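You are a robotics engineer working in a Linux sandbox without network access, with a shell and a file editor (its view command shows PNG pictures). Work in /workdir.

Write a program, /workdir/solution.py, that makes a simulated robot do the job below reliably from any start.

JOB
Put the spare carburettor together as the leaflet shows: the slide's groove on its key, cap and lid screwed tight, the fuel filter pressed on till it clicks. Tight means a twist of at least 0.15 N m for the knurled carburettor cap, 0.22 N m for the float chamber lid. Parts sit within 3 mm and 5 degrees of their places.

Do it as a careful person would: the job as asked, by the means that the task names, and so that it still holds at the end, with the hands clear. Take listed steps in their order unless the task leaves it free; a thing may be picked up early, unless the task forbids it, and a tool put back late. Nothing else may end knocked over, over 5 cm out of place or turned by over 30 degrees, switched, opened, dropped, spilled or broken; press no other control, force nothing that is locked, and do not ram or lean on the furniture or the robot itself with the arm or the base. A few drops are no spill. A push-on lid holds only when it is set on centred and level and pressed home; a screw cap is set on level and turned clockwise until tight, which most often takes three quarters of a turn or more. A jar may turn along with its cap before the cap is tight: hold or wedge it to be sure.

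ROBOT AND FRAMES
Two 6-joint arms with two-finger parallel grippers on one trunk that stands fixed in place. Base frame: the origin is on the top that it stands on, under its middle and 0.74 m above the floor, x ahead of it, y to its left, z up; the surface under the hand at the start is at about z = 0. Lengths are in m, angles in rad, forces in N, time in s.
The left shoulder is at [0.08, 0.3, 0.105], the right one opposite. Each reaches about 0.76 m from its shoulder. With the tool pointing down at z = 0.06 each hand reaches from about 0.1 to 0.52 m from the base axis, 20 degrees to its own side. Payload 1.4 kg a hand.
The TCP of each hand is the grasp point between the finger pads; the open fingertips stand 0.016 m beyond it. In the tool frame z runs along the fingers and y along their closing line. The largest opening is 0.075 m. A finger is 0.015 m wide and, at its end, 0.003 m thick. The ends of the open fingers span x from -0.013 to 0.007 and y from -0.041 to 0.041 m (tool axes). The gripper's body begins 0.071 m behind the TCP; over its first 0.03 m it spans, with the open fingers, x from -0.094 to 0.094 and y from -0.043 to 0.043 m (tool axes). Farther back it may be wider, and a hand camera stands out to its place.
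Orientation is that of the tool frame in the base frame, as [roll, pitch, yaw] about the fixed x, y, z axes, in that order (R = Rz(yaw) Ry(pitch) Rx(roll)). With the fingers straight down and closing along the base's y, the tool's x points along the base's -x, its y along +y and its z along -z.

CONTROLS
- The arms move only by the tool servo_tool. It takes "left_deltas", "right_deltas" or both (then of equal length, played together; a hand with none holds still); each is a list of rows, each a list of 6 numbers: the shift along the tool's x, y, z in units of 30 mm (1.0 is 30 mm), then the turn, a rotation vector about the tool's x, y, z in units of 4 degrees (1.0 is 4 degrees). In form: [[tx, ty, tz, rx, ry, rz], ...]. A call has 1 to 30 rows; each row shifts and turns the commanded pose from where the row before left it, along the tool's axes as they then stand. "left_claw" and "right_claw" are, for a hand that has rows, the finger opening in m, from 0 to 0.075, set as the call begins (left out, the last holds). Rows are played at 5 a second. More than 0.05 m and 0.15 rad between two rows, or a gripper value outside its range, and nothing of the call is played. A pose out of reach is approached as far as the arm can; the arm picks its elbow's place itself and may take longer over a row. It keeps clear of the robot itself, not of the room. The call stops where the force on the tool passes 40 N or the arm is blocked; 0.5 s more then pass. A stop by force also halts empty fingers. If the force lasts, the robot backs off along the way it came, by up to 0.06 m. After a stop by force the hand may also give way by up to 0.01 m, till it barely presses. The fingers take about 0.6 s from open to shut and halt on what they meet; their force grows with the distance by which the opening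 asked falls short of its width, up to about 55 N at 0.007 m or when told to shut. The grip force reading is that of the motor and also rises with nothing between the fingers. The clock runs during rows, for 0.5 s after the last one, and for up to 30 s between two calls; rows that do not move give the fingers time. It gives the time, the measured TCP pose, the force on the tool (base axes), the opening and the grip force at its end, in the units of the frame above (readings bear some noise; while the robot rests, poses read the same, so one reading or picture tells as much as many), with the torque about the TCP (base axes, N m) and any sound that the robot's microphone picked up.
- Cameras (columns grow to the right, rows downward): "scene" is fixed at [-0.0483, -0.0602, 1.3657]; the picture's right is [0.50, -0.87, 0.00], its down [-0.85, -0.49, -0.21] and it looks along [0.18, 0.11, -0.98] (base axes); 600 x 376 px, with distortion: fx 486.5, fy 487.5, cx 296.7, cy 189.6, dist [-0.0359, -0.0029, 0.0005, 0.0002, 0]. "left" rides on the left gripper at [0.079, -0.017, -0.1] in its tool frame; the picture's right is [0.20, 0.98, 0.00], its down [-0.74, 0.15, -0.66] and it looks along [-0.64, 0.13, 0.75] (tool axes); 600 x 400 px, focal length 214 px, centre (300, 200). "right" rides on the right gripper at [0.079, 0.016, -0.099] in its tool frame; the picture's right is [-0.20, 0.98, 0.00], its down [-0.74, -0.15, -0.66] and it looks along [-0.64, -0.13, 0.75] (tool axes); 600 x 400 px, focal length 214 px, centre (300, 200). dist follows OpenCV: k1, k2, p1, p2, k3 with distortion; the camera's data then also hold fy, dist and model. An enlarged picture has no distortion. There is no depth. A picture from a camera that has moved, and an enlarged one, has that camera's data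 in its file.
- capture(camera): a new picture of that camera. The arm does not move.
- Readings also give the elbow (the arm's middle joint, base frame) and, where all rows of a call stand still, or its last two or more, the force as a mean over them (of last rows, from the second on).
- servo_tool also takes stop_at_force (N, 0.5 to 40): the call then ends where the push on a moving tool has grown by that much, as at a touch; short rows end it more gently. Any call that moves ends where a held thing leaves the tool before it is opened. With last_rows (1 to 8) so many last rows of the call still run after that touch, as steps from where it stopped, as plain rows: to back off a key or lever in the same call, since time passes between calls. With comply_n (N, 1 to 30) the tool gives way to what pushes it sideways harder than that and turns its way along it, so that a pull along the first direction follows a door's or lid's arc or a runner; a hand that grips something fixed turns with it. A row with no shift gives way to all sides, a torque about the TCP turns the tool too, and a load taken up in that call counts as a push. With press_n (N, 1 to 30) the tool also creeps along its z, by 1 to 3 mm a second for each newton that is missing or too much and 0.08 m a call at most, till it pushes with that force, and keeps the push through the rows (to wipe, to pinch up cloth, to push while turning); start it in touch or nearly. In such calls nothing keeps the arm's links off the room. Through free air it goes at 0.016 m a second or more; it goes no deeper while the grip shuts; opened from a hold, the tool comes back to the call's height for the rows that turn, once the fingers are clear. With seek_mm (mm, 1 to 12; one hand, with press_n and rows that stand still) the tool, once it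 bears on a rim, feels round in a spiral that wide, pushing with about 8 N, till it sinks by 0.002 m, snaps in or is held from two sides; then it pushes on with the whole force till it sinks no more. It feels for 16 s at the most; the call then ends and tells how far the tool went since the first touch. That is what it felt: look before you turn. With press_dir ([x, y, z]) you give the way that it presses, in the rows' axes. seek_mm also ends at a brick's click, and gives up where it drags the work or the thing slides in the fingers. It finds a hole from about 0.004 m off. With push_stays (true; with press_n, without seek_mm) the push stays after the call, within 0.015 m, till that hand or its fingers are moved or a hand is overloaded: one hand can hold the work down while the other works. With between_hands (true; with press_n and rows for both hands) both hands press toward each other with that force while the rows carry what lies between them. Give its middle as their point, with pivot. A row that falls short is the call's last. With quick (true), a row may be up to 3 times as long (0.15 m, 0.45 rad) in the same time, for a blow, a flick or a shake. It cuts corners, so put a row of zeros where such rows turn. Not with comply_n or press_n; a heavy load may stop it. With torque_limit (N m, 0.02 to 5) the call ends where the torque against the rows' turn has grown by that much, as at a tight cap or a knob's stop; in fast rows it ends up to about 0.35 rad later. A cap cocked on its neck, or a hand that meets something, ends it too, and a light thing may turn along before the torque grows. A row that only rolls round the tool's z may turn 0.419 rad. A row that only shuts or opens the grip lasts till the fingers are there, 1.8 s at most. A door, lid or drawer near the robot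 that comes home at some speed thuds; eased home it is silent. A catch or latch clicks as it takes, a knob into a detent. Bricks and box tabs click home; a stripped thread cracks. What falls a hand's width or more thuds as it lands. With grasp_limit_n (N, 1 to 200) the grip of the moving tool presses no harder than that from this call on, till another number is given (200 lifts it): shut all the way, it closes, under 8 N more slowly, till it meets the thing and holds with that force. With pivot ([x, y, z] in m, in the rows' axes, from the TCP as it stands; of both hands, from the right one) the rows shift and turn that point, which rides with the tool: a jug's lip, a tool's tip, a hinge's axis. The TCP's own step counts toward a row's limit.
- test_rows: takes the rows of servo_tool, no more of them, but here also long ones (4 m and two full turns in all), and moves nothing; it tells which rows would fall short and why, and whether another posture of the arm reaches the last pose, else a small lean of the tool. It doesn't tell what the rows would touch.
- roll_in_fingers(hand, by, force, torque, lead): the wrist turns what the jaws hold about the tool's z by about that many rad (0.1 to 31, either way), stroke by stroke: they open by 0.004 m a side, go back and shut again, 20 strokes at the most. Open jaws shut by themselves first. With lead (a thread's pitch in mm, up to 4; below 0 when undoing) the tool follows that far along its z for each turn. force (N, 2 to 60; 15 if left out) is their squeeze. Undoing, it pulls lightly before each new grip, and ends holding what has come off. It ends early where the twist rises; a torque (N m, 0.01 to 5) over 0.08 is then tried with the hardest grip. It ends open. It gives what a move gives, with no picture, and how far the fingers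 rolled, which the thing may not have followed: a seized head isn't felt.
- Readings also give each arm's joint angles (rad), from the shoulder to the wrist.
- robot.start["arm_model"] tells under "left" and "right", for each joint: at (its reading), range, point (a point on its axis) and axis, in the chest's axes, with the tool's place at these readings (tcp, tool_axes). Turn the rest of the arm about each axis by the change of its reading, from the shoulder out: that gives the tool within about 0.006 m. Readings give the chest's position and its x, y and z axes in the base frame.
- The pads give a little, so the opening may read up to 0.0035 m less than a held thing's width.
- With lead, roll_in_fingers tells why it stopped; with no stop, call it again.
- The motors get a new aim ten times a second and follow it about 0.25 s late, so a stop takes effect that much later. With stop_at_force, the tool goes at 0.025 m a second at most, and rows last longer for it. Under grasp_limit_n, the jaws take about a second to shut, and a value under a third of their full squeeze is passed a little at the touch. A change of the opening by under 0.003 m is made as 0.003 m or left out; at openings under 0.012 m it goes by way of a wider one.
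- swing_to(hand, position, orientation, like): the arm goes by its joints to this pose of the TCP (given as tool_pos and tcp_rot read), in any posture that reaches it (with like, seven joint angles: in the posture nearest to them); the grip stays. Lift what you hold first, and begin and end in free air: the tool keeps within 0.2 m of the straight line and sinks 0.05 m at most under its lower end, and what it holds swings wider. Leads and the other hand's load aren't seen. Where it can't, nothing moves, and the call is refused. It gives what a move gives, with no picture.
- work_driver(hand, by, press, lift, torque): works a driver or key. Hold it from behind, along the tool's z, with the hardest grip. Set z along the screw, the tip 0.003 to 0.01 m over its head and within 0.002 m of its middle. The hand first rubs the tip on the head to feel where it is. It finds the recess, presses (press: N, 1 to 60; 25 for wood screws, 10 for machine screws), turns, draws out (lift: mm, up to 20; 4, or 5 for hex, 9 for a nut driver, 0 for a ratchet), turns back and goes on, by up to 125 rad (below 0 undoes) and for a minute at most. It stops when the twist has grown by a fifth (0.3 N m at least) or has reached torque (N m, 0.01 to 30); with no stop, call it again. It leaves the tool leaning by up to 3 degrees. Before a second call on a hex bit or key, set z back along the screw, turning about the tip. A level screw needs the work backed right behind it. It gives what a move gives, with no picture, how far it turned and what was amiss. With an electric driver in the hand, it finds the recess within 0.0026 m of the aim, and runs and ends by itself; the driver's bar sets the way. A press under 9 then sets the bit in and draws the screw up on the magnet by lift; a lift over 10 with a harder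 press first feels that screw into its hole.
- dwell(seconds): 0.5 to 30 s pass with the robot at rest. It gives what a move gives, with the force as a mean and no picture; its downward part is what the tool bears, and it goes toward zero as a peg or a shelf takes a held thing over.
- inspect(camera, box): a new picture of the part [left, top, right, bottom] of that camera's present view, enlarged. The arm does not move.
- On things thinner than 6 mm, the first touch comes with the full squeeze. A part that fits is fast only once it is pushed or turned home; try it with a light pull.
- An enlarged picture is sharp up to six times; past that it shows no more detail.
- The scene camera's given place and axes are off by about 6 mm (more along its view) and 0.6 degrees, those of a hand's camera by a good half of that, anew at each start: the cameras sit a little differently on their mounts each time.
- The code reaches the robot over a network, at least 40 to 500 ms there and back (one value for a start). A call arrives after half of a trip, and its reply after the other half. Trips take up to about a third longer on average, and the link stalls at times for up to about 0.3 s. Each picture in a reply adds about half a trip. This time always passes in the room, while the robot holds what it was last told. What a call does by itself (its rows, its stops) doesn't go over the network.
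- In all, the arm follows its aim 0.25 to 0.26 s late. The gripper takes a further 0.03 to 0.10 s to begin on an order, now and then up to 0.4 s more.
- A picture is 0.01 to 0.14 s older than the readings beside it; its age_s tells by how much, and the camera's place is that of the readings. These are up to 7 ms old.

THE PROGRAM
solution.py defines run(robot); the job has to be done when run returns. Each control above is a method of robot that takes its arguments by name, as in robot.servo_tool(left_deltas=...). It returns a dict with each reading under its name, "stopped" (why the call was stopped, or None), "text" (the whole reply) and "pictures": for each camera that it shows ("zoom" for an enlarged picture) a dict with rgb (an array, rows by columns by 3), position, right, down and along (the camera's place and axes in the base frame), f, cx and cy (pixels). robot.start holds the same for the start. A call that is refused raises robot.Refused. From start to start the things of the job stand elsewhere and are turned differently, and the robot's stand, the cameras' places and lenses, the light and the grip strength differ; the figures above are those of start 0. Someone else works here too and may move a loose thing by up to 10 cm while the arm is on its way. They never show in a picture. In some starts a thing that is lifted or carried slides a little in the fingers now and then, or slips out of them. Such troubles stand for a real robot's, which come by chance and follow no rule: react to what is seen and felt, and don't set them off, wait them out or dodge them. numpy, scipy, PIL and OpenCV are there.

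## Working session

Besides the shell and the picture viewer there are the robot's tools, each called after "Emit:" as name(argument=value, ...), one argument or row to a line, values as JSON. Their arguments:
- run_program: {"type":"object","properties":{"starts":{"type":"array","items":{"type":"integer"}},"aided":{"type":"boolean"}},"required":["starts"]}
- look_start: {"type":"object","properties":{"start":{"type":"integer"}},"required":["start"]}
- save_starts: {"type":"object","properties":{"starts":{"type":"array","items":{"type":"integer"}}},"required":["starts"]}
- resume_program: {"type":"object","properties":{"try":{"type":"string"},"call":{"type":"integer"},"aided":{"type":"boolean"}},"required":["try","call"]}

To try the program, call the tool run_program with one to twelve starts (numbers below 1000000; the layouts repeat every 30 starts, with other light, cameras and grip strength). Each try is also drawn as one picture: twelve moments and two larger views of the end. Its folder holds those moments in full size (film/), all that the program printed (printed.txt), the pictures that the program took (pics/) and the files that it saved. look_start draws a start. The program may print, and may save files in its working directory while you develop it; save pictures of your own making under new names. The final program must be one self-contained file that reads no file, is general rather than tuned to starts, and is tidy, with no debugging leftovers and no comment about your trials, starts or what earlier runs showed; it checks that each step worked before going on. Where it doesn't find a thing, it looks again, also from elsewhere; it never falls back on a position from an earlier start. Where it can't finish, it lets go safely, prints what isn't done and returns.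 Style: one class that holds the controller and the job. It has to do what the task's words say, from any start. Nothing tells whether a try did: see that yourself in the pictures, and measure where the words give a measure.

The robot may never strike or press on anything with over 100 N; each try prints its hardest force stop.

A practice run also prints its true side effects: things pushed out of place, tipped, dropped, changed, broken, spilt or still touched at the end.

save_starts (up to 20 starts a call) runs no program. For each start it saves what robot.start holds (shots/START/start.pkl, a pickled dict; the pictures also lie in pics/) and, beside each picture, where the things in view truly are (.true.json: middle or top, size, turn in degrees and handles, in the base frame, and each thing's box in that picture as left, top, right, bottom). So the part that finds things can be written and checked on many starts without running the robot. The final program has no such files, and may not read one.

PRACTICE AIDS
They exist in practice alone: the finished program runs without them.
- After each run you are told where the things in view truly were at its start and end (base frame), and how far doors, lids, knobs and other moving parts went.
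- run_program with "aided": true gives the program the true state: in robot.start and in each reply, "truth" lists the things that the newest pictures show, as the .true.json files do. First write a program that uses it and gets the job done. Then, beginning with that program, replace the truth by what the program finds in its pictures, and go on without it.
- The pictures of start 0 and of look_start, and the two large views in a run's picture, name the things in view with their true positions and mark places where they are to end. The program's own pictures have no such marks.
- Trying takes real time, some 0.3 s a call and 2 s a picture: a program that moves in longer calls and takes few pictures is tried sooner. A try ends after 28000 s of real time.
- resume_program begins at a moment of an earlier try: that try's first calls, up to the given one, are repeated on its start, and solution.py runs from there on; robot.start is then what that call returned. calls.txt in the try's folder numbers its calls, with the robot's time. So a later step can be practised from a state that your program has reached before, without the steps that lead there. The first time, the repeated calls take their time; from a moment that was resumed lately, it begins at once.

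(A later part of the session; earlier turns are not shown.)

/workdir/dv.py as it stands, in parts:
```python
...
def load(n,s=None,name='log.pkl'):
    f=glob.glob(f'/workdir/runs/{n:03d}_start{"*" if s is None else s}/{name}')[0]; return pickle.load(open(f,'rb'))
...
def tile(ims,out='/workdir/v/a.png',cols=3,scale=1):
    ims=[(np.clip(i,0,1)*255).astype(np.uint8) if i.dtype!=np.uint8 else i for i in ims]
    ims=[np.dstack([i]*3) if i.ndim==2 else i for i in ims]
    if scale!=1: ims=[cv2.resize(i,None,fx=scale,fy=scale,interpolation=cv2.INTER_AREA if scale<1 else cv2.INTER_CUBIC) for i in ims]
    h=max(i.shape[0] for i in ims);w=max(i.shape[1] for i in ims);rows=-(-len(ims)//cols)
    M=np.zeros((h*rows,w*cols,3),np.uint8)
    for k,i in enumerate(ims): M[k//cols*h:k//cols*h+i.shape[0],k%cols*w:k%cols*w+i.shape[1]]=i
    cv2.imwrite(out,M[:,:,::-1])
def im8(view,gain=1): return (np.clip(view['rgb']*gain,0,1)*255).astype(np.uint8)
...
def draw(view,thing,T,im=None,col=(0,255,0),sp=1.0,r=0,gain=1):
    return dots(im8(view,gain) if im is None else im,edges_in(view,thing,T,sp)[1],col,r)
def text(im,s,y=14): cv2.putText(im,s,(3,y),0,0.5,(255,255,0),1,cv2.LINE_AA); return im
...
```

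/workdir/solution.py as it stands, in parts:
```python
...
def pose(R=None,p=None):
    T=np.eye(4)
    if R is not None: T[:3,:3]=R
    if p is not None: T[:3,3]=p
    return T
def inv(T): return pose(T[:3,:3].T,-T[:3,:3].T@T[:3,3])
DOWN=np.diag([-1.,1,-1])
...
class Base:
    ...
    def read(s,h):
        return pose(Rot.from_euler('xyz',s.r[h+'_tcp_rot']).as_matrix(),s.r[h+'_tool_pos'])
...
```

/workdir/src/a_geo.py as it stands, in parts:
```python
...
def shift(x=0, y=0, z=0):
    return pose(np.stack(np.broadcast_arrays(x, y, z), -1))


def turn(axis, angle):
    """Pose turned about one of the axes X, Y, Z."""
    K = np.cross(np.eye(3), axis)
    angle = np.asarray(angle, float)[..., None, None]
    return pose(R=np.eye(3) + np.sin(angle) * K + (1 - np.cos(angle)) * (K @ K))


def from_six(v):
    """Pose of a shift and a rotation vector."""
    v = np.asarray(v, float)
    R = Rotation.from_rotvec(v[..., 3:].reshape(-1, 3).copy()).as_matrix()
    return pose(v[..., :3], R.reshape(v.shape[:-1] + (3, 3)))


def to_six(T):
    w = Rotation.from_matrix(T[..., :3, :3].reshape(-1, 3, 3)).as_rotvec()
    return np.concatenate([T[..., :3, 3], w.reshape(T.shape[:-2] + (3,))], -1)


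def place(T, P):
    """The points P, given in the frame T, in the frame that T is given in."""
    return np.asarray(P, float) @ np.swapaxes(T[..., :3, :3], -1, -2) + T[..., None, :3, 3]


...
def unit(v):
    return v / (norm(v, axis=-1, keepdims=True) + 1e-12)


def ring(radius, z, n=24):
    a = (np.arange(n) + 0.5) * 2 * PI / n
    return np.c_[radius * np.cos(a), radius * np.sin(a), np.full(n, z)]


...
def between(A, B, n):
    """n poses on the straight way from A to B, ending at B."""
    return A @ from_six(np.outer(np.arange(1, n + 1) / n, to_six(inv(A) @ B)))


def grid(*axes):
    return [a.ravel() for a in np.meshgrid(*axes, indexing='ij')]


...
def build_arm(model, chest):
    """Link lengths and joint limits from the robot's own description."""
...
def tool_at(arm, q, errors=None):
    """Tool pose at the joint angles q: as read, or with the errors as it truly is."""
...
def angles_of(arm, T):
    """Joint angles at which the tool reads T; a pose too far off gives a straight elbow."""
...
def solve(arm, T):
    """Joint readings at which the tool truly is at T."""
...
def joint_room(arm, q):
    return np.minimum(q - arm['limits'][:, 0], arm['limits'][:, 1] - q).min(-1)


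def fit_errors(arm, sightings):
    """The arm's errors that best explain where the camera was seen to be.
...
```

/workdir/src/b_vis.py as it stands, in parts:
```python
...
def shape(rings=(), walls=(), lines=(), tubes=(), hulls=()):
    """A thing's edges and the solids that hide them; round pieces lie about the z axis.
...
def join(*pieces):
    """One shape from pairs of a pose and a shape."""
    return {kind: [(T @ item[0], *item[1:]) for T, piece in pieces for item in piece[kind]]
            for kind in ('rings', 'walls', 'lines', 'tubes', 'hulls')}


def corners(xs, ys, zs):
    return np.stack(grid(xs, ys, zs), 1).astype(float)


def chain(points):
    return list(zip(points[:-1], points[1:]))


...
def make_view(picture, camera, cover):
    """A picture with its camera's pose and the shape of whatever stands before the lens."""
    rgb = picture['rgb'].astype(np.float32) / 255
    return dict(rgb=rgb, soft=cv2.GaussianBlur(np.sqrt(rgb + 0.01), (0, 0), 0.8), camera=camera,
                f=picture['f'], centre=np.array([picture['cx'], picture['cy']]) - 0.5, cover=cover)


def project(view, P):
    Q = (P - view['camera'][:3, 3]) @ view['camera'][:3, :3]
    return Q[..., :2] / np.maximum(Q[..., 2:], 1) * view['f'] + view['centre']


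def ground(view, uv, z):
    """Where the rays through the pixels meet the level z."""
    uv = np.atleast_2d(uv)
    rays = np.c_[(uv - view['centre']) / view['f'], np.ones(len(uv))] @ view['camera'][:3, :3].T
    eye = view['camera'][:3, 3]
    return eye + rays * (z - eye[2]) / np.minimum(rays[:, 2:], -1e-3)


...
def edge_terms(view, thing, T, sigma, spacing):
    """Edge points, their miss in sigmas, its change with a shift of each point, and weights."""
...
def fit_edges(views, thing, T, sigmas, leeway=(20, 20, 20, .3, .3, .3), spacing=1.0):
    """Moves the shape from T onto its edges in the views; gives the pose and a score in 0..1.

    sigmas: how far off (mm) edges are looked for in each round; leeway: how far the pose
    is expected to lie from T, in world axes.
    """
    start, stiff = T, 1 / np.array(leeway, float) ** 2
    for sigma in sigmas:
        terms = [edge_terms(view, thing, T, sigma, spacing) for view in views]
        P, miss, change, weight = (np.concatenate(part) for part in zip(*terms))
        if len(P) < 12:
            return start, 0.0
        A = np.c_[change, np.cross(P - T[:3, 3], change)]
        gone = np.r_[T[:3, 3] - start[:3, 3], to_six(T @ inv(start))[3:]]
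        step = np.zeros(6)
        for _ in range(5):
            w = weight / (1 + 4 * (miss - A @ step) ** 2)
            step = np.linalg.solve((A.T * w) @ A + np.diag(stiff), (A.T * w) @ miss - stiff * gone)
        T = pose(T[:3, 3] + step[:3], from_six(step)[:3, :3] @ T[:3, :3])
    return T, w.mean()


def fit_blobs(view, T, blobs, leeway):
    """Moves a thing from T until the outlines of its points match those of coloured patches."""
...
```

View /workdir/v/a.png

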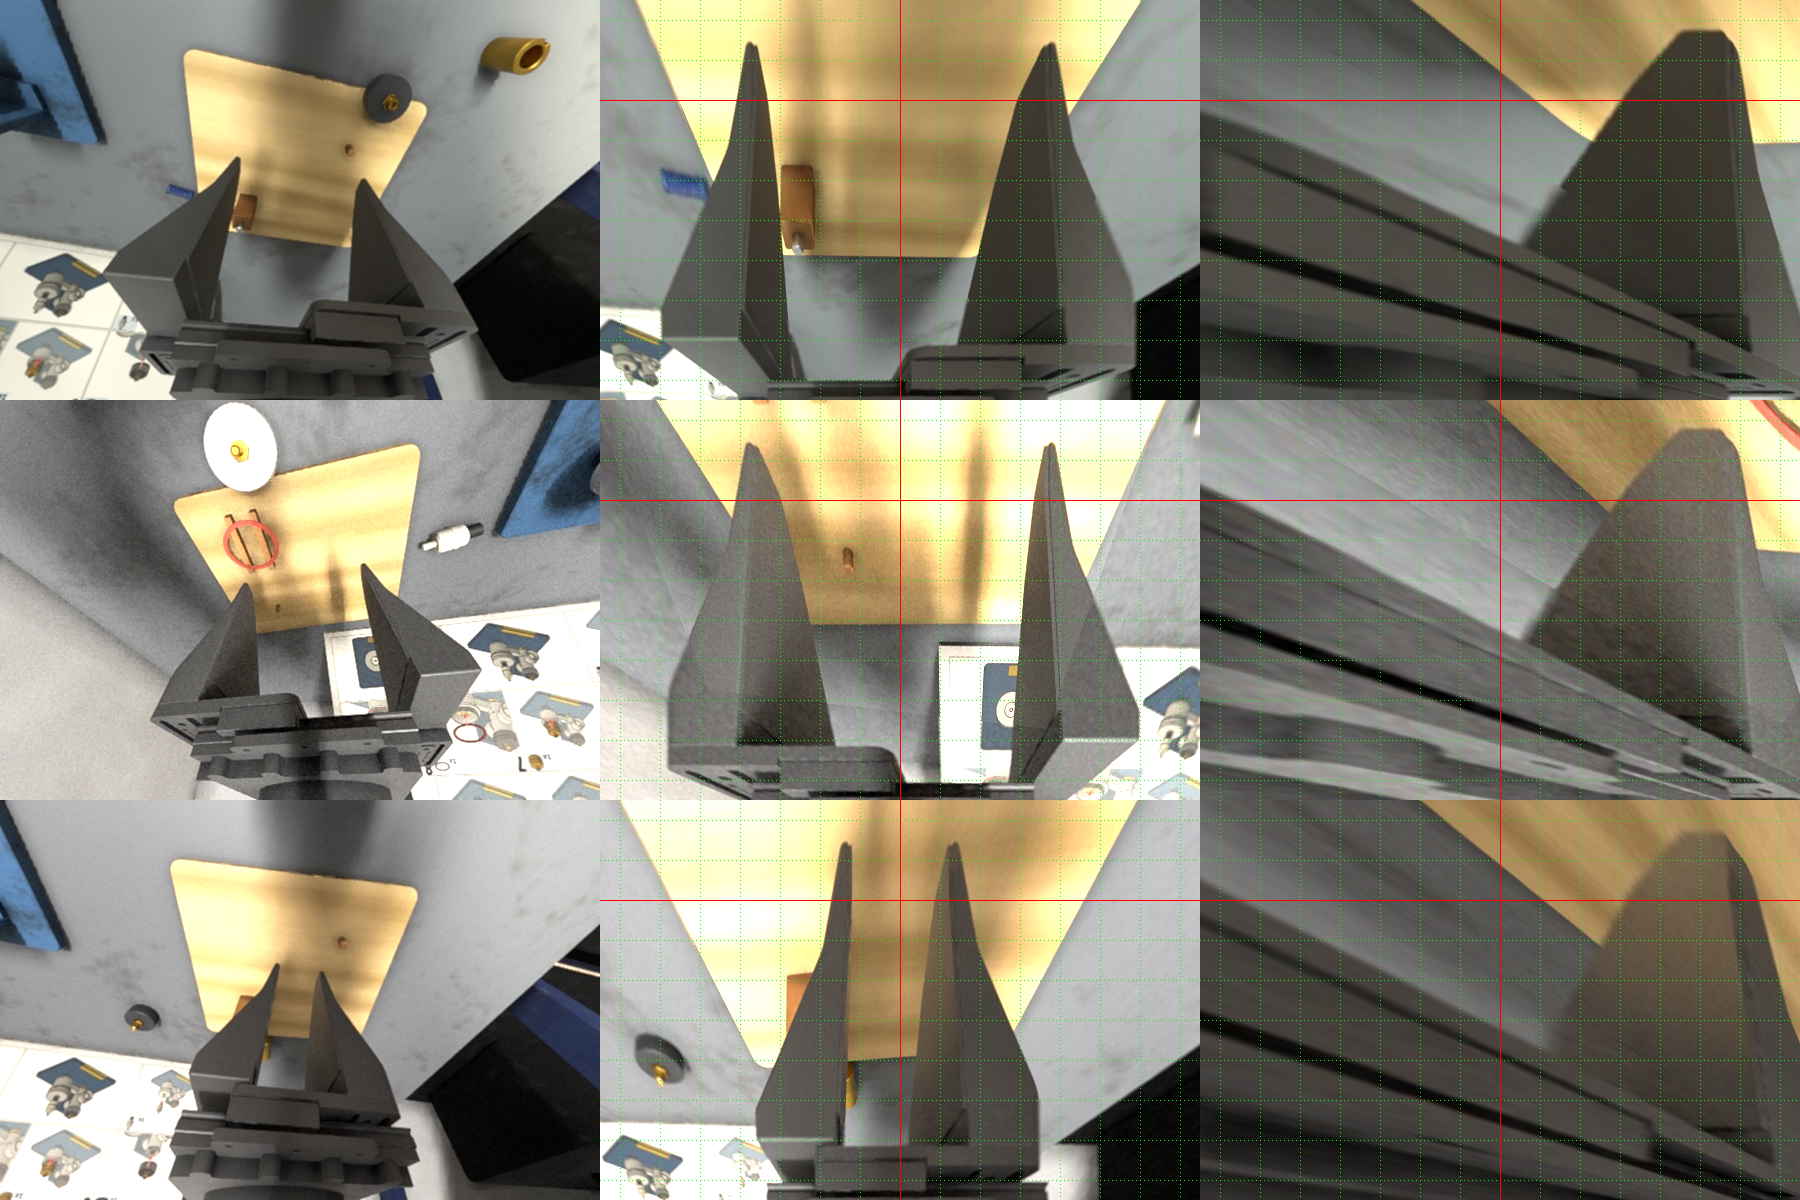

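```bash
cd /workdir
python3 - <<'E'
import pickle,json,glob
print({k:round(float(v),2) for k,v in pickle.load(open('/workdir/v/g3.pkl','rb')).items()})
for s in range(20):
    T={}
    for f in glob.glob(f'/workdir/shots/{s}/pics/*.true.json'):
        d=json.load(open(f))
        for t in (d if isinstance(d,list) else d.get('things',d)): T[t['name']]=t
    print(s,*[(T[n]['centre'],T[n]['yaw'])+((T[n]['size'],) if s<2 else ()) if n in T else '-' for n in('carburettor leaflet','slide parts board','float parts board')])
E
```

```text
{'pt': 7.7, 'pb': 0.0, 'px': 60.0, 'py': 80.0, 'lx0': -57.56, 'lx1': -44.22, 'ly0': -42.14, 'ly1': 42.11, 'lz': 8.72, 'tx': 0.0, 'ty': 30.0, 'tz': 86.92, 'tro': 13.04, 'tz2': 87.75, 'tro2': 13.95, 'tri': 10.27, 'cx': 0.0, 'cy': -32.0, 'cz': 65.0, 'cro': 21.09, 'cro2': 20.52, 'cz2': 66.06, 'cri': 18.44, 'fz': 57.5, 'fr': 25.57, 'fb': 55.41, 'wr': 21.52, 'wb': 25.26, 'tw': 14.19, 'bz': 56.23, 'bx': -35.8, 'br': 14.76, 'bx2': -28.85, 'bw': 11.47, 'mw': 12.07, 'pinr': 1.3}
0 ([0.614, 0.039, 0.133], -95.0, [0.42, 0.193, 0.265]) ([0.345, 0.342, 0.023], -90.0, [0.2, 0.19, 0.045]) ([0.345, -0.188, 0.01], -90.0, [0.2, 0.19, 0.019])
1 ([0.517, -0.027, 0.133], -91.0, [0.42, 0.193, 0.265]) ([0.244, 0.347, 0.023], -78.0, [0.2, 0.19, 0.045]) ([0.295, -0.238, 0.01], -90.0, [0.2, 0.19, 0.019])
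2 ([0.537, 0.031, 0.133], -98.0) ([0.295, 0.292, 0.023], -90.0) ([0.277, -0.249, 0.01], -92.0)
3 ([0.564, 0.045, 0.133], -90.0) ([0.271, 0.328, 0.023], -83.0) ([0.279, -0.228, 0.01], -87.0)
4 ([0.609, 0.089, 0.133], -95.0) ([0.345, 0.342, 0.023], -90.0) ([0.313, -0.202, 0.01], -84.0)
5 ([0.576, -0.042, 0.133], -89.0) ([0.261, 0.291, 0.023], -80.0) ([0.295, -0.288, 0.01], -90.0)
6 ([0.586, -0.101, 0.133], -94.0) ([0.322, 0.346, 0.023], -87.0) ([0.345, -0.238, 0.01], -90.0)
7 ([0.583, -0.018, 0.133], -94.0) ([0.345, 0.192, 0.023], -90.0) ([0.345, -0.338, 0.01], -90.0)
8 ([0.604, 0.116, 0.133], -91.0) ([0.345, 0.342, 0.023], -90.0) ([0.345, -0.188, 0.01], -90.0)
9 ([0.535, 0.018, 0.133], -94.0) ([0.273, 0.398, 0.023], -122.0) ([0.293, -0.216, 0.01], -83.0)
10 ([0.614, 0.057, 0.133], -87.0) ([0.377, 0.331, 0.023], -83.0) ([0.265, -0.28, 0.01], -98.0)
11 ([0.625, -0.079, 0.133], -90.0) ([0.335, 0.215, 0.023], -94.0) ([0.345, -0.338, 0.01], -90.0)
12 ([0.488, -0.037, 0.133], -90.0) ([0.22, 0.312, 0.023], -90.0) ([0.245, -0.238, 0.01], -90.0)
13 ([0.588, 0.028, 0.133], -91.0) ([0.345, 0.292, 0.023], -90.0) ([0.298, -0.236, 0.01], -76.0)
14 ([0.627, 0.001, 0.133], -89.0) ([0.332, 0.328, 0.023], -73.0) ([0.313, -0.281, 0.01], -100.0)
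15 ([0.602, 0.005, 0.133], -92.0) ([0.345, 0.192, 0.023], -90.0) ([0.345, -0.338, 0.01], -90.0)
16 ([0.63, -0.04, 0.133], -91.0) ([0.345, 0.242, 0.023], -90.0) ([0.337, -0.278, 0.01], -85.0)
17 ([0.565, -0.023, 0.133], -90.0) ([0.295, 0.242, 0.023], -90.0) ([0.283, -0.33, 0.01], -73.0)
18 ([0.608, -0.019, 0.133], -88.0) ([0.345, 0.342, 0.023], -90.0) ([0.311, -0.236, 0.01], -73.0)
19 ([0.595, 0.21, 0.133], -81.0) ([0.299, 0.428, 0.023], -81.0) ([0.344, -0.17, 0.01], -91.0)
```

```bash
cd /workdir && cat > src/c_shapes.py <<'E'


# ------------------------------------------------------------------ the gripper

# Cuts through a finger: z, back x, front x, thickness.
FINGER = np.array([[16, -9, 4, 2.5], [12, -13, 7, 3], [0, -22, 7, 4.6], [-13.5, -31, 7, 6.5],
                   [-38, -46, 7.5, 16.5], [-54, -58, 8, 23], [-66, -66, 8, 23]])


def finger_points(cuts, gap, side, across=2):
    return np.array([(x, side * (gap / 2 + y), z) for z, back, front, thick in cuts
                     for x in np.linspace(back, front, across) for y in (0, thick)])


def gripper_cover(gap):
    """What the gripper hides from its camera."""
    hulls = [finger_points(cuts, gap, side) for side in (1, -1) for cuts in (FINGER[:4], FINGER[3:])]
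    return shape(hulls=hulls + [corners((-95, 10), (-58, 58), (-62, -92))])


def finger_edges(gap):
    lines = []
    for side in (1, -1):
        a, b, c, d, e = ((x, side * (gap / 2 + y), z) for x, y, z in (
            (5.2, 0.3, 14.5), (5.2, 1.5, 14.5), (5.5, 1.9, 12.9), (6.2, 6.36, -13.5), (7.1, 22.6, -53.6)))
        lines += [(a, b)] * 4 + chain([c, d, e])
    return shape(lines=lines)


def gripper_points(gap):
    """Points on the fingers, the body, the camera and the wrist, in the tool frame."""
    levels = (16, 12, 7, 0, -7, -14, -24, -38, -52)
    cuts = np.stack([np.interp(-np.array(levels), -FINGER[:, 0], column) for column in FINGER.T], 1)
    motors = [ring(r, z, 10) - 44 * X for r, z in ((32, -130), (62, -150), (66, -200))]
    return np.vstack([finger_points(cuts, gap, 1, 4), finger_points(cuts, gap, -1, 4),
                      corners(np.linspace(-95, 10, 5), np.linspace(-48, 48, 5), (-62,)),
                      corners((-95, 10), (-48, 0, 48), (-92,)),
                      corners((45, 72, 102), (-33, 0, 33), (-92, -130))] + motors)


def clearance(solid, P):
    """How far the points P (..., n, 3) stay from the shape's solids at the least."""
    room = np.full(P.shape[:-2], 100.0)
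    P = P.astype(np.float32)
    for T, inner, outer, bottom, top in solid['tubes']:
        Q = (P - np.float32(T[:3, 3])) @ np.float32(T[:3, :3])
        r = np.hypot(Q[..., 0], Q[..., 1])
        out = np.maximum(r - outer, inner - r) if inner else r - outer
        room = np.minimum(room, np.maximum(out, np.maximum(bottom - Q[..., 2], Q[..., 2] - top)).min(-1))
    for T, planes in solid['hulls']:
        planes = np.float32(planes @ inv(T))
        out = planes[:, :3] @ P.reshape(-1, 3).T + planes[:, 3:]
        room = np.minimum(room, out.max(0).reshape(P.shape[:-1]).min(-1))
    return room


# ------------------------------------------------------------------ the things of the job

TOWER, CHAMBER = shift(0, 30), shift(0, -32)
PLATE = np.vstack([ring(3, z, 12) + c for z in (0.5, 7.5) for c in corners((-57, 57), (-77, 77), (0,))])
LABEL = np.array([(x, y, 8.7) for x, y in ((-57.6, -42.1), (-44.2, -42.1), (-44.2, 42.1), (-57.6, 42.1))])
BODY = join(
    (shift(), shape(lines=chain(LABEL[[0, 1, 2, 3, 0]]),
                    hulls=[corners((27, 35), (9, 52), (8, 80)), corners((-6, 5), (-14, 18), (38, 50)),
                           corners((-60, 60), (-80, 80), (0, 8))])),
    (TOWER, shape(rings=[(13.95, 87.75, -1), (10.27, 86.92, 0)], walls=[(14.19, 70, 14.19, 84)],
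                  tubes=[(10.27, 14.19, 30, 87.75)])),
    (CHAMBER, shape(rings=[(20.52, 66.06, -1), (18.44, 65, 0), (25.57, 57.5, 0), (21.52, 25.26, 1)],
                    walls=[(21.52, 32, 21.52, 55), (1.3, 40, 1.3, 60)],
                    tubes=[(18.44, 21.52, 25.26, 65), (18.44, 20.5, 60, 66), (18.44, 25.57, 55.4, 57.5)])),
    (shift(0, 30, 56.23) @ turn(Y, PI / 2),
     shape(rings=[(14.76, -35.8, 0), (14.76, -28.85, 0)],
           walls=[(11.47, -26, 11.47, -14), (12.07, 14, 12.07, 27), (14.76, -34, 14.76, -29)],
           tubes=[(0, 11.47, -30, -11), (0, 12.07, 11, 30), (0, 14.76, -35.8, -28.85)])))
LEAFLET = shape(hulls=[np.vstack([corners((0, 200), (-210, 210), (0,)),
                                  corners((120, 200), (-210, 210), (270,))])])


# ------------------------------------------------------------------ colours

def hues(view):
    """Blueness, warmth and redness of each pixel, none of which changes with its brightness."""
    r, g, b = np.log(cv2.GaussianBlur(view['rgb'], (0, 0), 0.8) + 0.03).transpose(2, 0, 1)
    return b - r, (r + g) / 2 - b, r - g


def patches(mask, least):
    """The pixels of each patch of the mask that has at least that many, the largest first."""
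    _, labels, stats, _ = cv2.connectedComponentsWithStats(mask.astype(np.uint8))
    order = 1 + np.argsort(-stats[1:, 4])
    return [np.argwhere(labels == k)[:, ::-1].astype(float) for k in order if stats[k, 4] >= least]


def plate_patches(view, near):
    """Pixels of the blue base plate near that place and of its yellow label, or None."""
    blue, warm, _ = hues(view)
    mask = cv2.morphologyEx(np.uint8(blue > 0.42), cv2.MORPH_OPEN, np.ones((3, 3)))
    for plate in patches(cv2.morphologyEx(mask, cv2.MORPH_CLOSE, np.ones((9, 9))), 1500):
        spots = ground(view, plate, 8)
        size = sorted(cv2.minAreaRect(np.float32(spots[:, :2]))[1])
        if norm(np.median(spots, 0)[:2] - near[:2]) < 200 and 80 < size[0] < 170 and 120 < size[1] < 220:
            inside = np.zeros(mask.shape, np.uint8)
            cv2.fillConvexPoly(inside, cv2.convexHull(np.int32(plate)), 1)
            labels = patches(cv2.morphologyEx(inside * (warm > 0.4), cv2.MORPH_CLOSE, np.ones((5, 5))), 100)
            if labels:
                return plate, labels[0]
    return None
E
cat > src/k_core.py <<'E'


class Assembler:
    """The controller of both arms, what they know of the table, and the job."""

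    HANDS = {'left': 1, 'right': -1}

    def __init__(self, robot):
        self.robot, self.state = robot, robot.start
        self.arms = {}
        for hand in self.HANDS:
            arm = build_arm(robot.start['arm_model'][hand], robot.start['chest position'])
            picture = robot.start['pictures'][hand]
            camera = pose(1000 * np.array(picture['position']),
                          np.array([picture[k] for k in ('right', 'down', 'along')]).T)
            arm.update(mount=from_six(to_six(inv(self.reading(hand)) @ camera)),
                       aim=self.reading(hand), sightings=[], load=None)
            self.arms[hand] = arm
        self.body = None
        self.things = {'leaflet': (shift(385, 40), join((shift(0, -150), LEAFLET), (shift(0, 150), LEAFLET)))}

    # -------------------------------------------------------------- readings

    def reading(self, hand):
        return pose(1000 * np.array(self.state[hand + '_tool_pos']),
                    Rotation.from_euler('xyz', self.state[hand + '_tcp_rot']).as_matrix())

    def angles(self, hand):
        return angles_of(self.arms[hand], self.reading(hand))

    def tool(self, hand):
        """Where the tool truly is, as far as the arm's errors are known."""
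        return tool_at(self.arms[hand], self.angles(hand), self.arms[hand]['errors'])

    def gap(self, hand):
        return 1000 * self.state[hand + '_finger_gap']

    # -------------------------------------------------------------- moving

    def play(self, hand, way, wait=1, gap=None, **options):
        """Sends the tool through the poses, given as read; False if it didn't get through."""
        arm = self.arms[hand]
        way = np.concatenate([[arm['aim']], np.reshape(way, (-1, 4, 4))])
        way = np.concatenate([way] + [way[-1:]] * wait)
        rows = (to_six(inv(way[:-1]) @ way[1:]) / np.repeat([30, 4 * DEG], 3)).round(5).tolist()
        if gap is not None:
            options[hand + '_claw'] = float(np.clip(gap, 0, 75)) / 1000
        for first in range(0, len(rows), 30):
            self.state = self.robot.servo_tool(**{hand + '_deltas': rows[first:first + 30]}, **options)
            if self.state['stopped'] or 'out of reach' in self.state['text']:
                arm['aim'] = self.reading(hand)
                return False
        arm['aim'] = way[-1]
        return True

    def follow(self, hand, way, **options):
        """Takes the tool through the true poses."""
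        arm = self.arms[hand]
        return self.play(hand, tool_at(arm, solve(arm, way)), **options)

    def line(self, hand, goal, step=15.0, **options):
        """Takes the tool straight to the true pose, by that many mm a row."""
        self.arms[hand]['aim'] = self.reading(hand)
        here = self.tool(hand)
        move = to_six(inv(here) @ goal)
        n = int(max(norm(move[:3]), 200 * norm(move[3:])) / step) + 1
        return self.follow(hand, between(here, goal, n), **options)

    def set_gap(self, hand, gap, **options):
        self.play(hand, [], wait=4, gap=gap, **options)

    def obstacles(self, hand, without=()):
        """All that this hand has to keep clear of, but the table and its own upper arm."""
        pieces = [item for name, item in self.things.items() if name not in without]
        pieces.append((shift(), shape(tubes=[(0, 45, 0, 1200)])))
        for other, arm in self.arms.items():
            pieces.append((shift(*arm['links'][0, :2]), shape(tubes=[(0, 55, 0, 140)])))
            if other != hand:
                shoulder, elbow = self.upper_arm(other, self.angles(other))
                P = np.vstack([place(self.tool(other), gripper_points(self.gap(other))), shoulder, elbow])
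                ways = unit(corners((-1, 0, 1), (-1, 0, 1), (-1, 0, 1)))
                pieces.append((shift(), shape(hulls=[P[(P @ ways.T).argmax(0)] + 25 * ways])))
        return join(*pieces)

    def upper_arm(self, hand, q):
        base, offset, upper = self.arms[hand]['links'][:3]
        shoulder = pose(base) @ turn(Z, q[..., 0]) @ pose(offset)
        return shoulder[..., :3, 3], (shoulder @ turn(Y, q[..., 1]) @ pose(upper))[..., :3, 3]

    def room(self, hand, q, points, solid, floor=0.0):
        """Clearance of these points of the tool at each set of joint angles."""
        arm = self.arms[hand]
        P = place(tool_at(arm, q, arm['errors']), points)
        shoulder, elbow = (joint[..., None, :] for joint in self.upper_arm(hand, q))
        along = np.clip(((P - shoulder) * (elbow - shoulder)).sum(-1) / arm['links'][2, 0] ** 2, 0, 1)
        own = norm(P - shoulder - along[..., None] * (elbow - shoulder), axis=-1).min(-1) - 38
        return np.minimum(np.minimum(own, P[..., 2].min(-1) - floor), clearance(solid, P))

    def carried_points(self, hand):
        points, load = gripper_points(self.gap(hand)), self.arms[hand]['load']
        return points if load is None else np.vstack([points, place(load['grip'], load['points'])])

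    def travel(self, hand, goal):
        """Goes to the joint angles through free air, high over whatever may stand on the table."""
        arm, start = self.arms[hand], self.angles(hand)
        points, solid = self.carried_points(hand), self.obstacles(hand)
        lifts = np.zeros((5, 6))
        lifts[:, 1:4] = (0, 0, 0), (-.15, 0, 0), (-.3, 0, 0), (-.5, .3, .1), (-.7, .3, .2)
        low, high = arm['limits'][:, 0] + 0.03, arm['limits'][:, 1] - 0.03
        ways = []
        for i, j in zip(*grid(range(5), range(5))):
            stops = [start] + [np.clip(q + lifts[k], low, high) for q, k in ((start, i), (goal, j)) if k]
            ways.append(np.vstack([np.linspace(a, b, int(norm((b - a) / (.05, .05, .06, .1, .1, .13))) + 2)[1:]
                                   for a, b in chain(stops + [goal])]))
        best, best_cost = None, np.inf
        for way in sorted(ways, key=len):
            if len(way) >= best_cost:
                break
            room = self.room(hand, way, points, solid)
            height = place(tool_at(arm, way, arm['errors']), points)[..., 2].min(-1)
            cost = len(way) + (np.maximum(25 - room, 0) ** 2).sum() / 20 + np.maximum(65 - height, 0).sum() / 4
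            if room.min() > min(3, room[0] - 0.5, room[-1] - 0.5) and cost < best_cost:
                best, best_cost = way, cost
        arm['aim'] = self.reading(hand)
        return best is not None and self.play(hand, tool_at(arm, best), wait=2)

    def park(self, hand):
        arm = self.arms[hand]
        side = self.HANDS[hand]
        goal = shift(*arm['links'][0, :2]) @ turn(Z, 0.3 * side) @ shift(250, 0, 200) @ turn(Y, -0.3) @ DOWN
        return self.travel(hand, solve(arm, goal))

    def feasible(self, hand, goals, gap, least, floor=0.0, without=(), slack=0.04):
        """Joint angles for the tool poses, and which of them can be taken with that clearance."""
        q = solve(self.arms[hand], goals)
        good = joint_room(self.arms[hand], q) > slack
        good[good] = self.room(hand, q[good], gripper_points(gap), self.obstacles(hand, without), floor) > least
        return q, good

    # -------------------------------------------------------------- seeing

    def view(self, hand, points=None, margin=0.0, box=None):
        """A picture of the hand's camera, enlarged to the points if any are given."""
        arm = self.arms[hand]
        camera = self.tool(hand) @ arm['mount']
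        if points is not None:
            whole = self.robot.start['pictures'][hand]
            uv = project(dict(camera=camera, f=whole['f'], centre=np.array([300, 200])), points)
            margin *= whole['f'] / norm(points.mean(0) - camera[:3, 3])
            half = np.clip(((np.ptp(uv, axis=0) / 2 + margin) / (3, 2)).max(), 17, 100)
            half = round(half) * np.array([3, 2])
            middle = np.clip(((uv.min(0) + uv.max(0)) / 2).round(), half, (600, 400) - half)
            box = np.r_[middle - half, middle + half]
        if box is None:
            picture = self.robot.capture(camera=hand)['pictures'][hand]
        else:
            picture = self.robot.inspect(camera=hand, box=[int(b) for b in box])['pictures']['zoom']
        return make_view(picture, camera, join((self.tool(hand), gripper_cover(self.gap(hand)))))

    def find_mount(self, hand):
        """Corrects the camera's place on the hand by the fingers' outlines at two openings."""
        arm = self.arms[hand]
        views, edges = [], []
        for gap in (70, 35, 0):
            self.set_gap(hand, gap)
            for box in ((195, 135, 405, 275), (255, 145, 345, 205))[:1 if gap > 40 else 2]:
                views.append(dict(self.view(hand, box=box), camera=arm['mount'], cover=shape()))
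                edges.append(finger_edges(self.gap(hand)))
        guesses = [shift(x * 0.75, y, x * 0.65) for x, y in zip(*grid((-5, 0, 5), (-4, 0, 4)))]
        fits = [fit_edges(views, edges, T, (2, 1.5, 1, .6, .4, .3), (4, 4, 4, .004, .004, .004)) for T in guesses]
        T, score = max(fits, key=lambda fit: fit[1])
        arm['mount'] = inv(T) @ arm['mount']
        return score

    def note_sighting(self, hand, seen, known):
        """Adds a sighting of a thing whose pose is known, and fits the arm's errors anew."""
        arm = self.arms[hand]
        seen = inv(self.tool(hand)) @ seen
        spread = np.repeat([0.4, 0.003], 3) * max(1, norm(seen[:3, 3] - arm['mount'][:3, 3]) / 180) ** 2
        arm['sightings'].append((self.angles(hand), seen, known, spread))
        arm['errors'] = fit_errors(arm, arm['sightings'])

    def sight_body(self, hand):
        """Finds the carburettor body in a picture by its colours and then by its edges."""
        if self.body is None:
            view = self.view(hand)
            found = plate_patches(view, np.array([250, 20]))
            if found is None:
                return False
            spots, label = (ground(view, pixels, 8)[:, :2] for pixels in found)
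            middle, _, angle = cv2.minAreaRect(np.float32(spots))
            ahead = np.array(middle) - label.mean(0)
            yaw = angle * DEG + PI / 2 * np.round((np.arctan2(ahead[1], ahead[0]) - angle * DEG) / (PI / 2))
            guess = shift(*middle) @ turn(Z, yaw)
        else:
            guess = self.body
        view = self.view(hand, place(guess, np.vstack([PLATE, (0, 30, 90)])),
                         10 if len(self.arms[hand]['sightings']) > 2 else 35)
        found = plate_patches(view, guess[:3, 3])
        if found is None:
            return False
        T, _ = fit_blobs(view, guess, list(zip((PLATE, LABEL), found)), np.repeat([20, 0.07], 3))
        fits = [fit_edges([view], BODY, start, (2.5, 2, 1.5, 1, 1, .6, .5, .4)) for start in (T, guess)]
        T, score = max(fits, key=lambda fit: fit[1])
        self.debug('body', view, BODY, T, score, to_six(inv(guess) @ T) * [1, 1, 1, 57, 57, 57])
        if score < 0.45:
            return False
        if self.body is None:
            self.body = shift(*T[:2, 3]) @ turn(Z, np.arctan2(T[1, 0], T[0, 0]))
            self.things['body'] = (self.body, BODY)
        self.note_sighting(hand, T @ shift(z=55), self.body @ shift(z=55))
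        return True

    def calibrate(self, hand):
        """Learns the arm's errors by looking at the carburettor body from many postures."""
        arm = self.arms[hand]
        base = arm['links'][0]
        tried = []
        for _ in range(16):
            middle = np.array([235, 25, 0]) if self.body is None else self.body[:3, 3]
            yaw, lean, side, reach = grid(np.arange(-180, 180, 15) * DEG, np.arange(-20, 41, 10) * DEG,
                                          np.array([-20, 0, 20]) * DEG, (90, 120, 150))
            goals = (shift(*middle[:2], 40) @ turn(Z, yaw + np.arctan2(*(middle - base)[1::-1]))
                     @ turn(Y, -lean) @ turn(X, side) @ DOWN @ shift(-25, 0, -reach))
            q, good = self.feasible(hand, goals, 0, 25, 90 if arm['sightings'] else 120, slack=0.08)
            if arm['sightings']:
                merit = norm((q[:, None] - tried) * (1, 2, 2, 2, 1.5, 0.7), axis=2).min(1)
            else:
                merit = reach / 100 - np.abs(yaw + 0.4 * len(tried) * (-1) ** len(tried)) - np.abs(side) - np.abs(lean - 0.1)
            tried.append(q[np.where(good, merit, -np.inf).argmax()])
            if self.travel(hand, tried[-1]) and self.sight_body(hand) and len(arm['sightings']) >= 9:
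                return
        if len(arm['sightings']) < 4:
            raise RuntimeError(f'the {hand} camera does not find the carburettor body')
E
python3 - <<'E'
import re
s=open('/workdir/src/b_vis.py').read()
s=s.replace("""    start, stiff = T, 1 / np.array(leeway, float) ** 2
    for sigma in sigmas:
        terms = [edge_terms(view, thing, T, sigma, spacing) for view in views]
""","""    start, stiff = T, 1 / np.array(leeway, float) ** 2
    things = thing if isinstance(thing, list) else [thing] * len(views)
    for sigma in sigmas:
        terms = [edge_terms(view, shown, T, sigma, spacing) for view, shown in zip(views, things)]
""")
open('/workdir/src/b_vis.py','w').write(s)
E
cat > devtail.py <<'E'


# ---- development only
import pickle, time as _time
np.set_printoptions(precision=2, suppress=True, linewidth=200)
LOG=[]
def pack(view):
    return dict(jpg=cv2.imencode('.png',(view['rgb']*255+.5).astype(np.uint8))[1],**{k:v for k,v in view.items() if k not in('rgb','soft')})
def _debug(self,tag,view=None,thing=None,T=None,*rest):
    print('%5.0f'%self.state['time_s'],tag,*['%.2f'%r if isinstance(r,float) else r for r in rest])
    if view is not None:
        LOG.append(dict(tag=tag,view=pack(view),thing=thing,T=T,rest=rest,t=self.state['time_s'],truth=dict(TRUTH),body=self.body,tools={h:self.tool(h) for h in self.arms},gaps={h:self.gap(h) for h in self.arms}))
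Assembler.debug=_debug
TRUTH={}
def watch(robot):
    def wrapped(f,name):
        def g(**kw):
            r=f(**kw)
            for t in r.get('truth') or []: TRUTH[t['name']]=t
            if r.get('stopped') or 'out of reach' in r['text']: print('   !',name,r.get('stopped'),[l for l in r['text'].split('\n') if 'reach' in l])
            return r
        return g
    class R: pass
    w=R(); w.start=robot.start; w.Refused=robot.Refused
    for t in robot.start.get('truth') or []: TRUTH[t['name']]=t
    for n in('servo_tool','capture','inspect','dwell','roll_in_fingers','test_rows','swing_to'): setattr(w,n,wrapped(getattr(robot,n),n))
    return w
def dump(a):
    pickle.dump(dict(log=LOG,arms=a.arms,body=a.body,truth=TRUTH,things=a.things,extra={k:v for k,v in a.__dict__.items() if k not in('robot','state','arms','body','things')}),open('log.pkl','wb'))
E
cat > mk.sh <<'E'
#!/bin/bash
cd /workdir; cat src/*.py devtail.py $1 > solution.py; python3 -c "import ast;ast.parse(open('/workdir/solution.py').read())"
E
chmod +x mk.sh
cat >> dv.py <<'E'
def unpack(v):
    return make_view(dict(rgb=cv2.imdecode(v['jpg'],1),f=v['f'],cx=v['centre'][0]+.5,cy=v['centre'][1]+.5),v['camera'],v['cover'])
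def show(L,cols=4,scale=.6,gain=1.2,out='/workdir/v/a.png',r=1):
    ims=[]
    for e in L:
        v=unpack(e['view']); im=draw(v,e['thing'],e['T'],gain=gain,r=r,sp=1.5) if e['thing'] is not None else im8(v,gain)
        im=cv2.resize(im,None,fx=scale,fy=scale,interpolation=cv2.INTER_AREA)
        ims.append(text(im,'%d %s %s'%(e['t'],e['tag'],' '.join('%.2f'%x for x in e['rest'] if isinstance(x,float)))))
    tile(ims,out,cols)
E
cat > x1.py <<'E'
def run(robot):
    a=Assembler(watch(robot))
    try:
        for h in a.HANDS: a.park(h)
        for h in a.HANDS:
            m=a.arms[h]['mount']; sc=a.find_mount(h); print('mount',sc,to_six(m@inv(a.arms[h]['mount']))*[1,1,1,57,57,57])
            a.calibrate(h)
            print(a.arms[h]['errors']/ERROR_SIZE)
            a.park(h)
    finally: dump(a)
E
./mk.sh x1.py
```

```text
(no output)
```

Emit:
run_program(
  starts=[0,12],
  aided=true,
)

```text
start 0: the program crashed; ended at 112 s after 46 calls; force stops 0; side effects: none; picture: runs/010_start0/film.png
truly, at the start (base frame, m): spare carburettor middle [0.285, 0.077, 0.046], turned -90.0 degrees; throttle slide middle [0.207, 0.473, 0.017], turned -106.0 degrees; jet needle middle [0.385, 0.297, 0.033], turned -90.0 degrees; slide spring middle [0.391, 0.221, 0.005], turned -11.0 degrees; brass float middle [0.197, -0.235, 0.018], turned -164.0 degrees; red fibre washer middle [0.3, -0.233, 0.018], turned -90.0 degrees; float chamber lid middle [0.405, -0.192, 0.022], turned -144.0 degrees; fuel filter middle [0.461, -0.055, 0.01], turned -133.0 degrees; slide parts board middle [0.345, 0.342, 0.023], turned -90.0 degrees; float parts board middle [0.345, -0.188, 0.01], turned -90.0 degrees; carburettor leaflet middle [0.614, 0.039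, 0.133], turned -95.0 degrees
truly, at the end (base frame, m): spare carburettor middle [0.285, 0.077, 0.046], turned -90.0 degrees; throttle slide middle [0.207, 0.473, 0.017], turned -106.0 degrees; jet needle middle [0.385, 0.297, 0.033], turned -90.0 degrees; slide spring middle [0.391, 0.221, 0.005], turned -11.0 degrees; brass float middle [0.197, -0.235, 0.018], turned -164.0 degrees; red fibre washer middle [0.3, -0.233, 0.018], turned -90.0 degrees; knurled carburettor cap middle [0.252, 0.4, 0.022], turned -18.0 degrees; float chamber lid middle [0.405, -0.192, 0.022], turned -144.0 degrees; fuel filter middle [0.461, -0.055, 0.01], turned -133.0 degrees; float parts board middle [0.345, -0.188, 0.01], turned -90.0 degrees; slide parts board middle [0.345, 0.342, 0.023], turned -90.0 degrees; carburettor leaflet middle [0.614, 0.039, 0.133], turned -95.0 degrees
mount 0.5858176003468177 [ 7.99 -0.95 -5.72 -0.06 -0.08 -0.19]
   26 body 0.70 [-0.64  0.91  7.27 -2.48 -0.94 -0.08]
   33 body 0.31 [-0.26  1.92  1.52  3.51  2.02  0.44]
   47 body 0.24 [ 1.33 -2.64 -0.02 -2.87 -0.31 -0.13]
   61 body 0.29 [-4.31  1.4   4.9  -0.12 -0.64  1.43]
   79 body 0.32 [ 1.44  2.93  4.13  2.21 -2.14  0.89]
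   86 body 0.34 [-0.44  2.76 -0.74  1.02  2.27  3.61]
  112 body 0.19 [ 3.03 -0.29 -0.63 -0.72 -1.    0.17]
Traceback (most recent call last):
  File "solution.py", line 748, in run
    a.calibrate(h)
    ~~~~~~~~~~~^^^
  File "solution.py", line 712, in calibrate
    raise RuntimeError(f'the {hand} camera does not find the carburettor body')
RuntimeError: the left camera does not find the carburettor body

start 12: the program crashed; ended at 133 s after 52 calls; force stops 0; side effects: none; picture: runs/010_start12/film.png
truly, at the start (base frame, m): spare carburettor middle [0.185, 0.027, 0.046], turned -90.0 degrees; throttle slide middle [0.194, 0.337, 0.026], turned -42.0 degrees; slide spring middle [0.376, 0.296, 0.013], turned -67.0 degrees; brass float middle [0.337, -0.165, 0.027], turned 125.0 degrees; red fibre washer middle [0.2, -0.283, 0.018], turned -90.0 degrees; knurled carburettor cap middle [0.288, 0.228, 0.022], turned -94.0 degrees; float chamber lid middle [0.153, -0.393, 0.013], turned -30.0 degrees; fuel filter middle [0.209, -0.175, 0.019], turned -62.0 degrees; float parts board middle [0.245, -0.238, 0.01], turned -90.0 degrees; slide parts board middle [0.22, 0.312, 0.023], turned -90.0 degrees; carburettor leaflet middle [0.488, -0.037, 0.133], turned -90.0 degrees
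truly, at the end (base frame, m): spare carburettor middle [0.185, 0.027, 0.046], turned -90.0 degrees; throttle slide middle [0.194, 0.337, 0.026], turned -42.0 degrees; slide spring middle [0.376, 0.296, 0.013], turned -67.0 degrees; brass float middle [0.337, -0.165, 0.027], turned 125.0 degrees; red fibre washer middle [0.2, -0.283, 0.018], turned -90.0 degrees; knurled carburettor cap middle [0.288, 0.228, 0.022], turned -94.0 degrees; fuel filter middle [0.209, -0.175, 0.019], turned -62.0 degrees; float parts board middle [0.245, -0.238, 0.01], turned -90.0 degrees; slide parts board middle [0.22, 0.312, 0.023], turned -90.0 degrees; carburettor leaflet middle [0.488, -0.037, 0.133], turned -90.0 degrees
mount 0.5721094048866254 [ 1.57  0.35 -1.42 -0.23 -0.47 -0.09]
Traceback (most recent call last):
  File "solution.py", line 748, in run
    a.calibrate(h)
    ~~~~~~~~~~~^^^
  File "solution.py", line 712, in calibrate
    raise RuntimeError(f'the {hand} camera does not find the carburettor body')
RuntimeError: the left camera does not find the carburettor body
```

```bash
cd /workdir && python3 - <<'E'
from dv import *
show(load(10,0)['log'],4,.7)
f=sorted(glob.glob('runs/010_start12/pics/*.png')); print(len(f),f[5:12])
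tile([cv2.imread(x)[:,:,::-1] for x in f[8:16]],'v/b.png',4,.6)
E
```

```text
24 ['runs/010_start12/pics/008_zoom.png', 'runs/010_start12/pics/011_zoom.png', 'runs/010_start12/pics/012_zoom.png', 'runs/010_start12/pics/015_left.png', 'runs/010_start12/pics/017_left.png', 'runs/010_start12/pics/020_left.png', 'runs/010_start12/pics/022_left.png']
```

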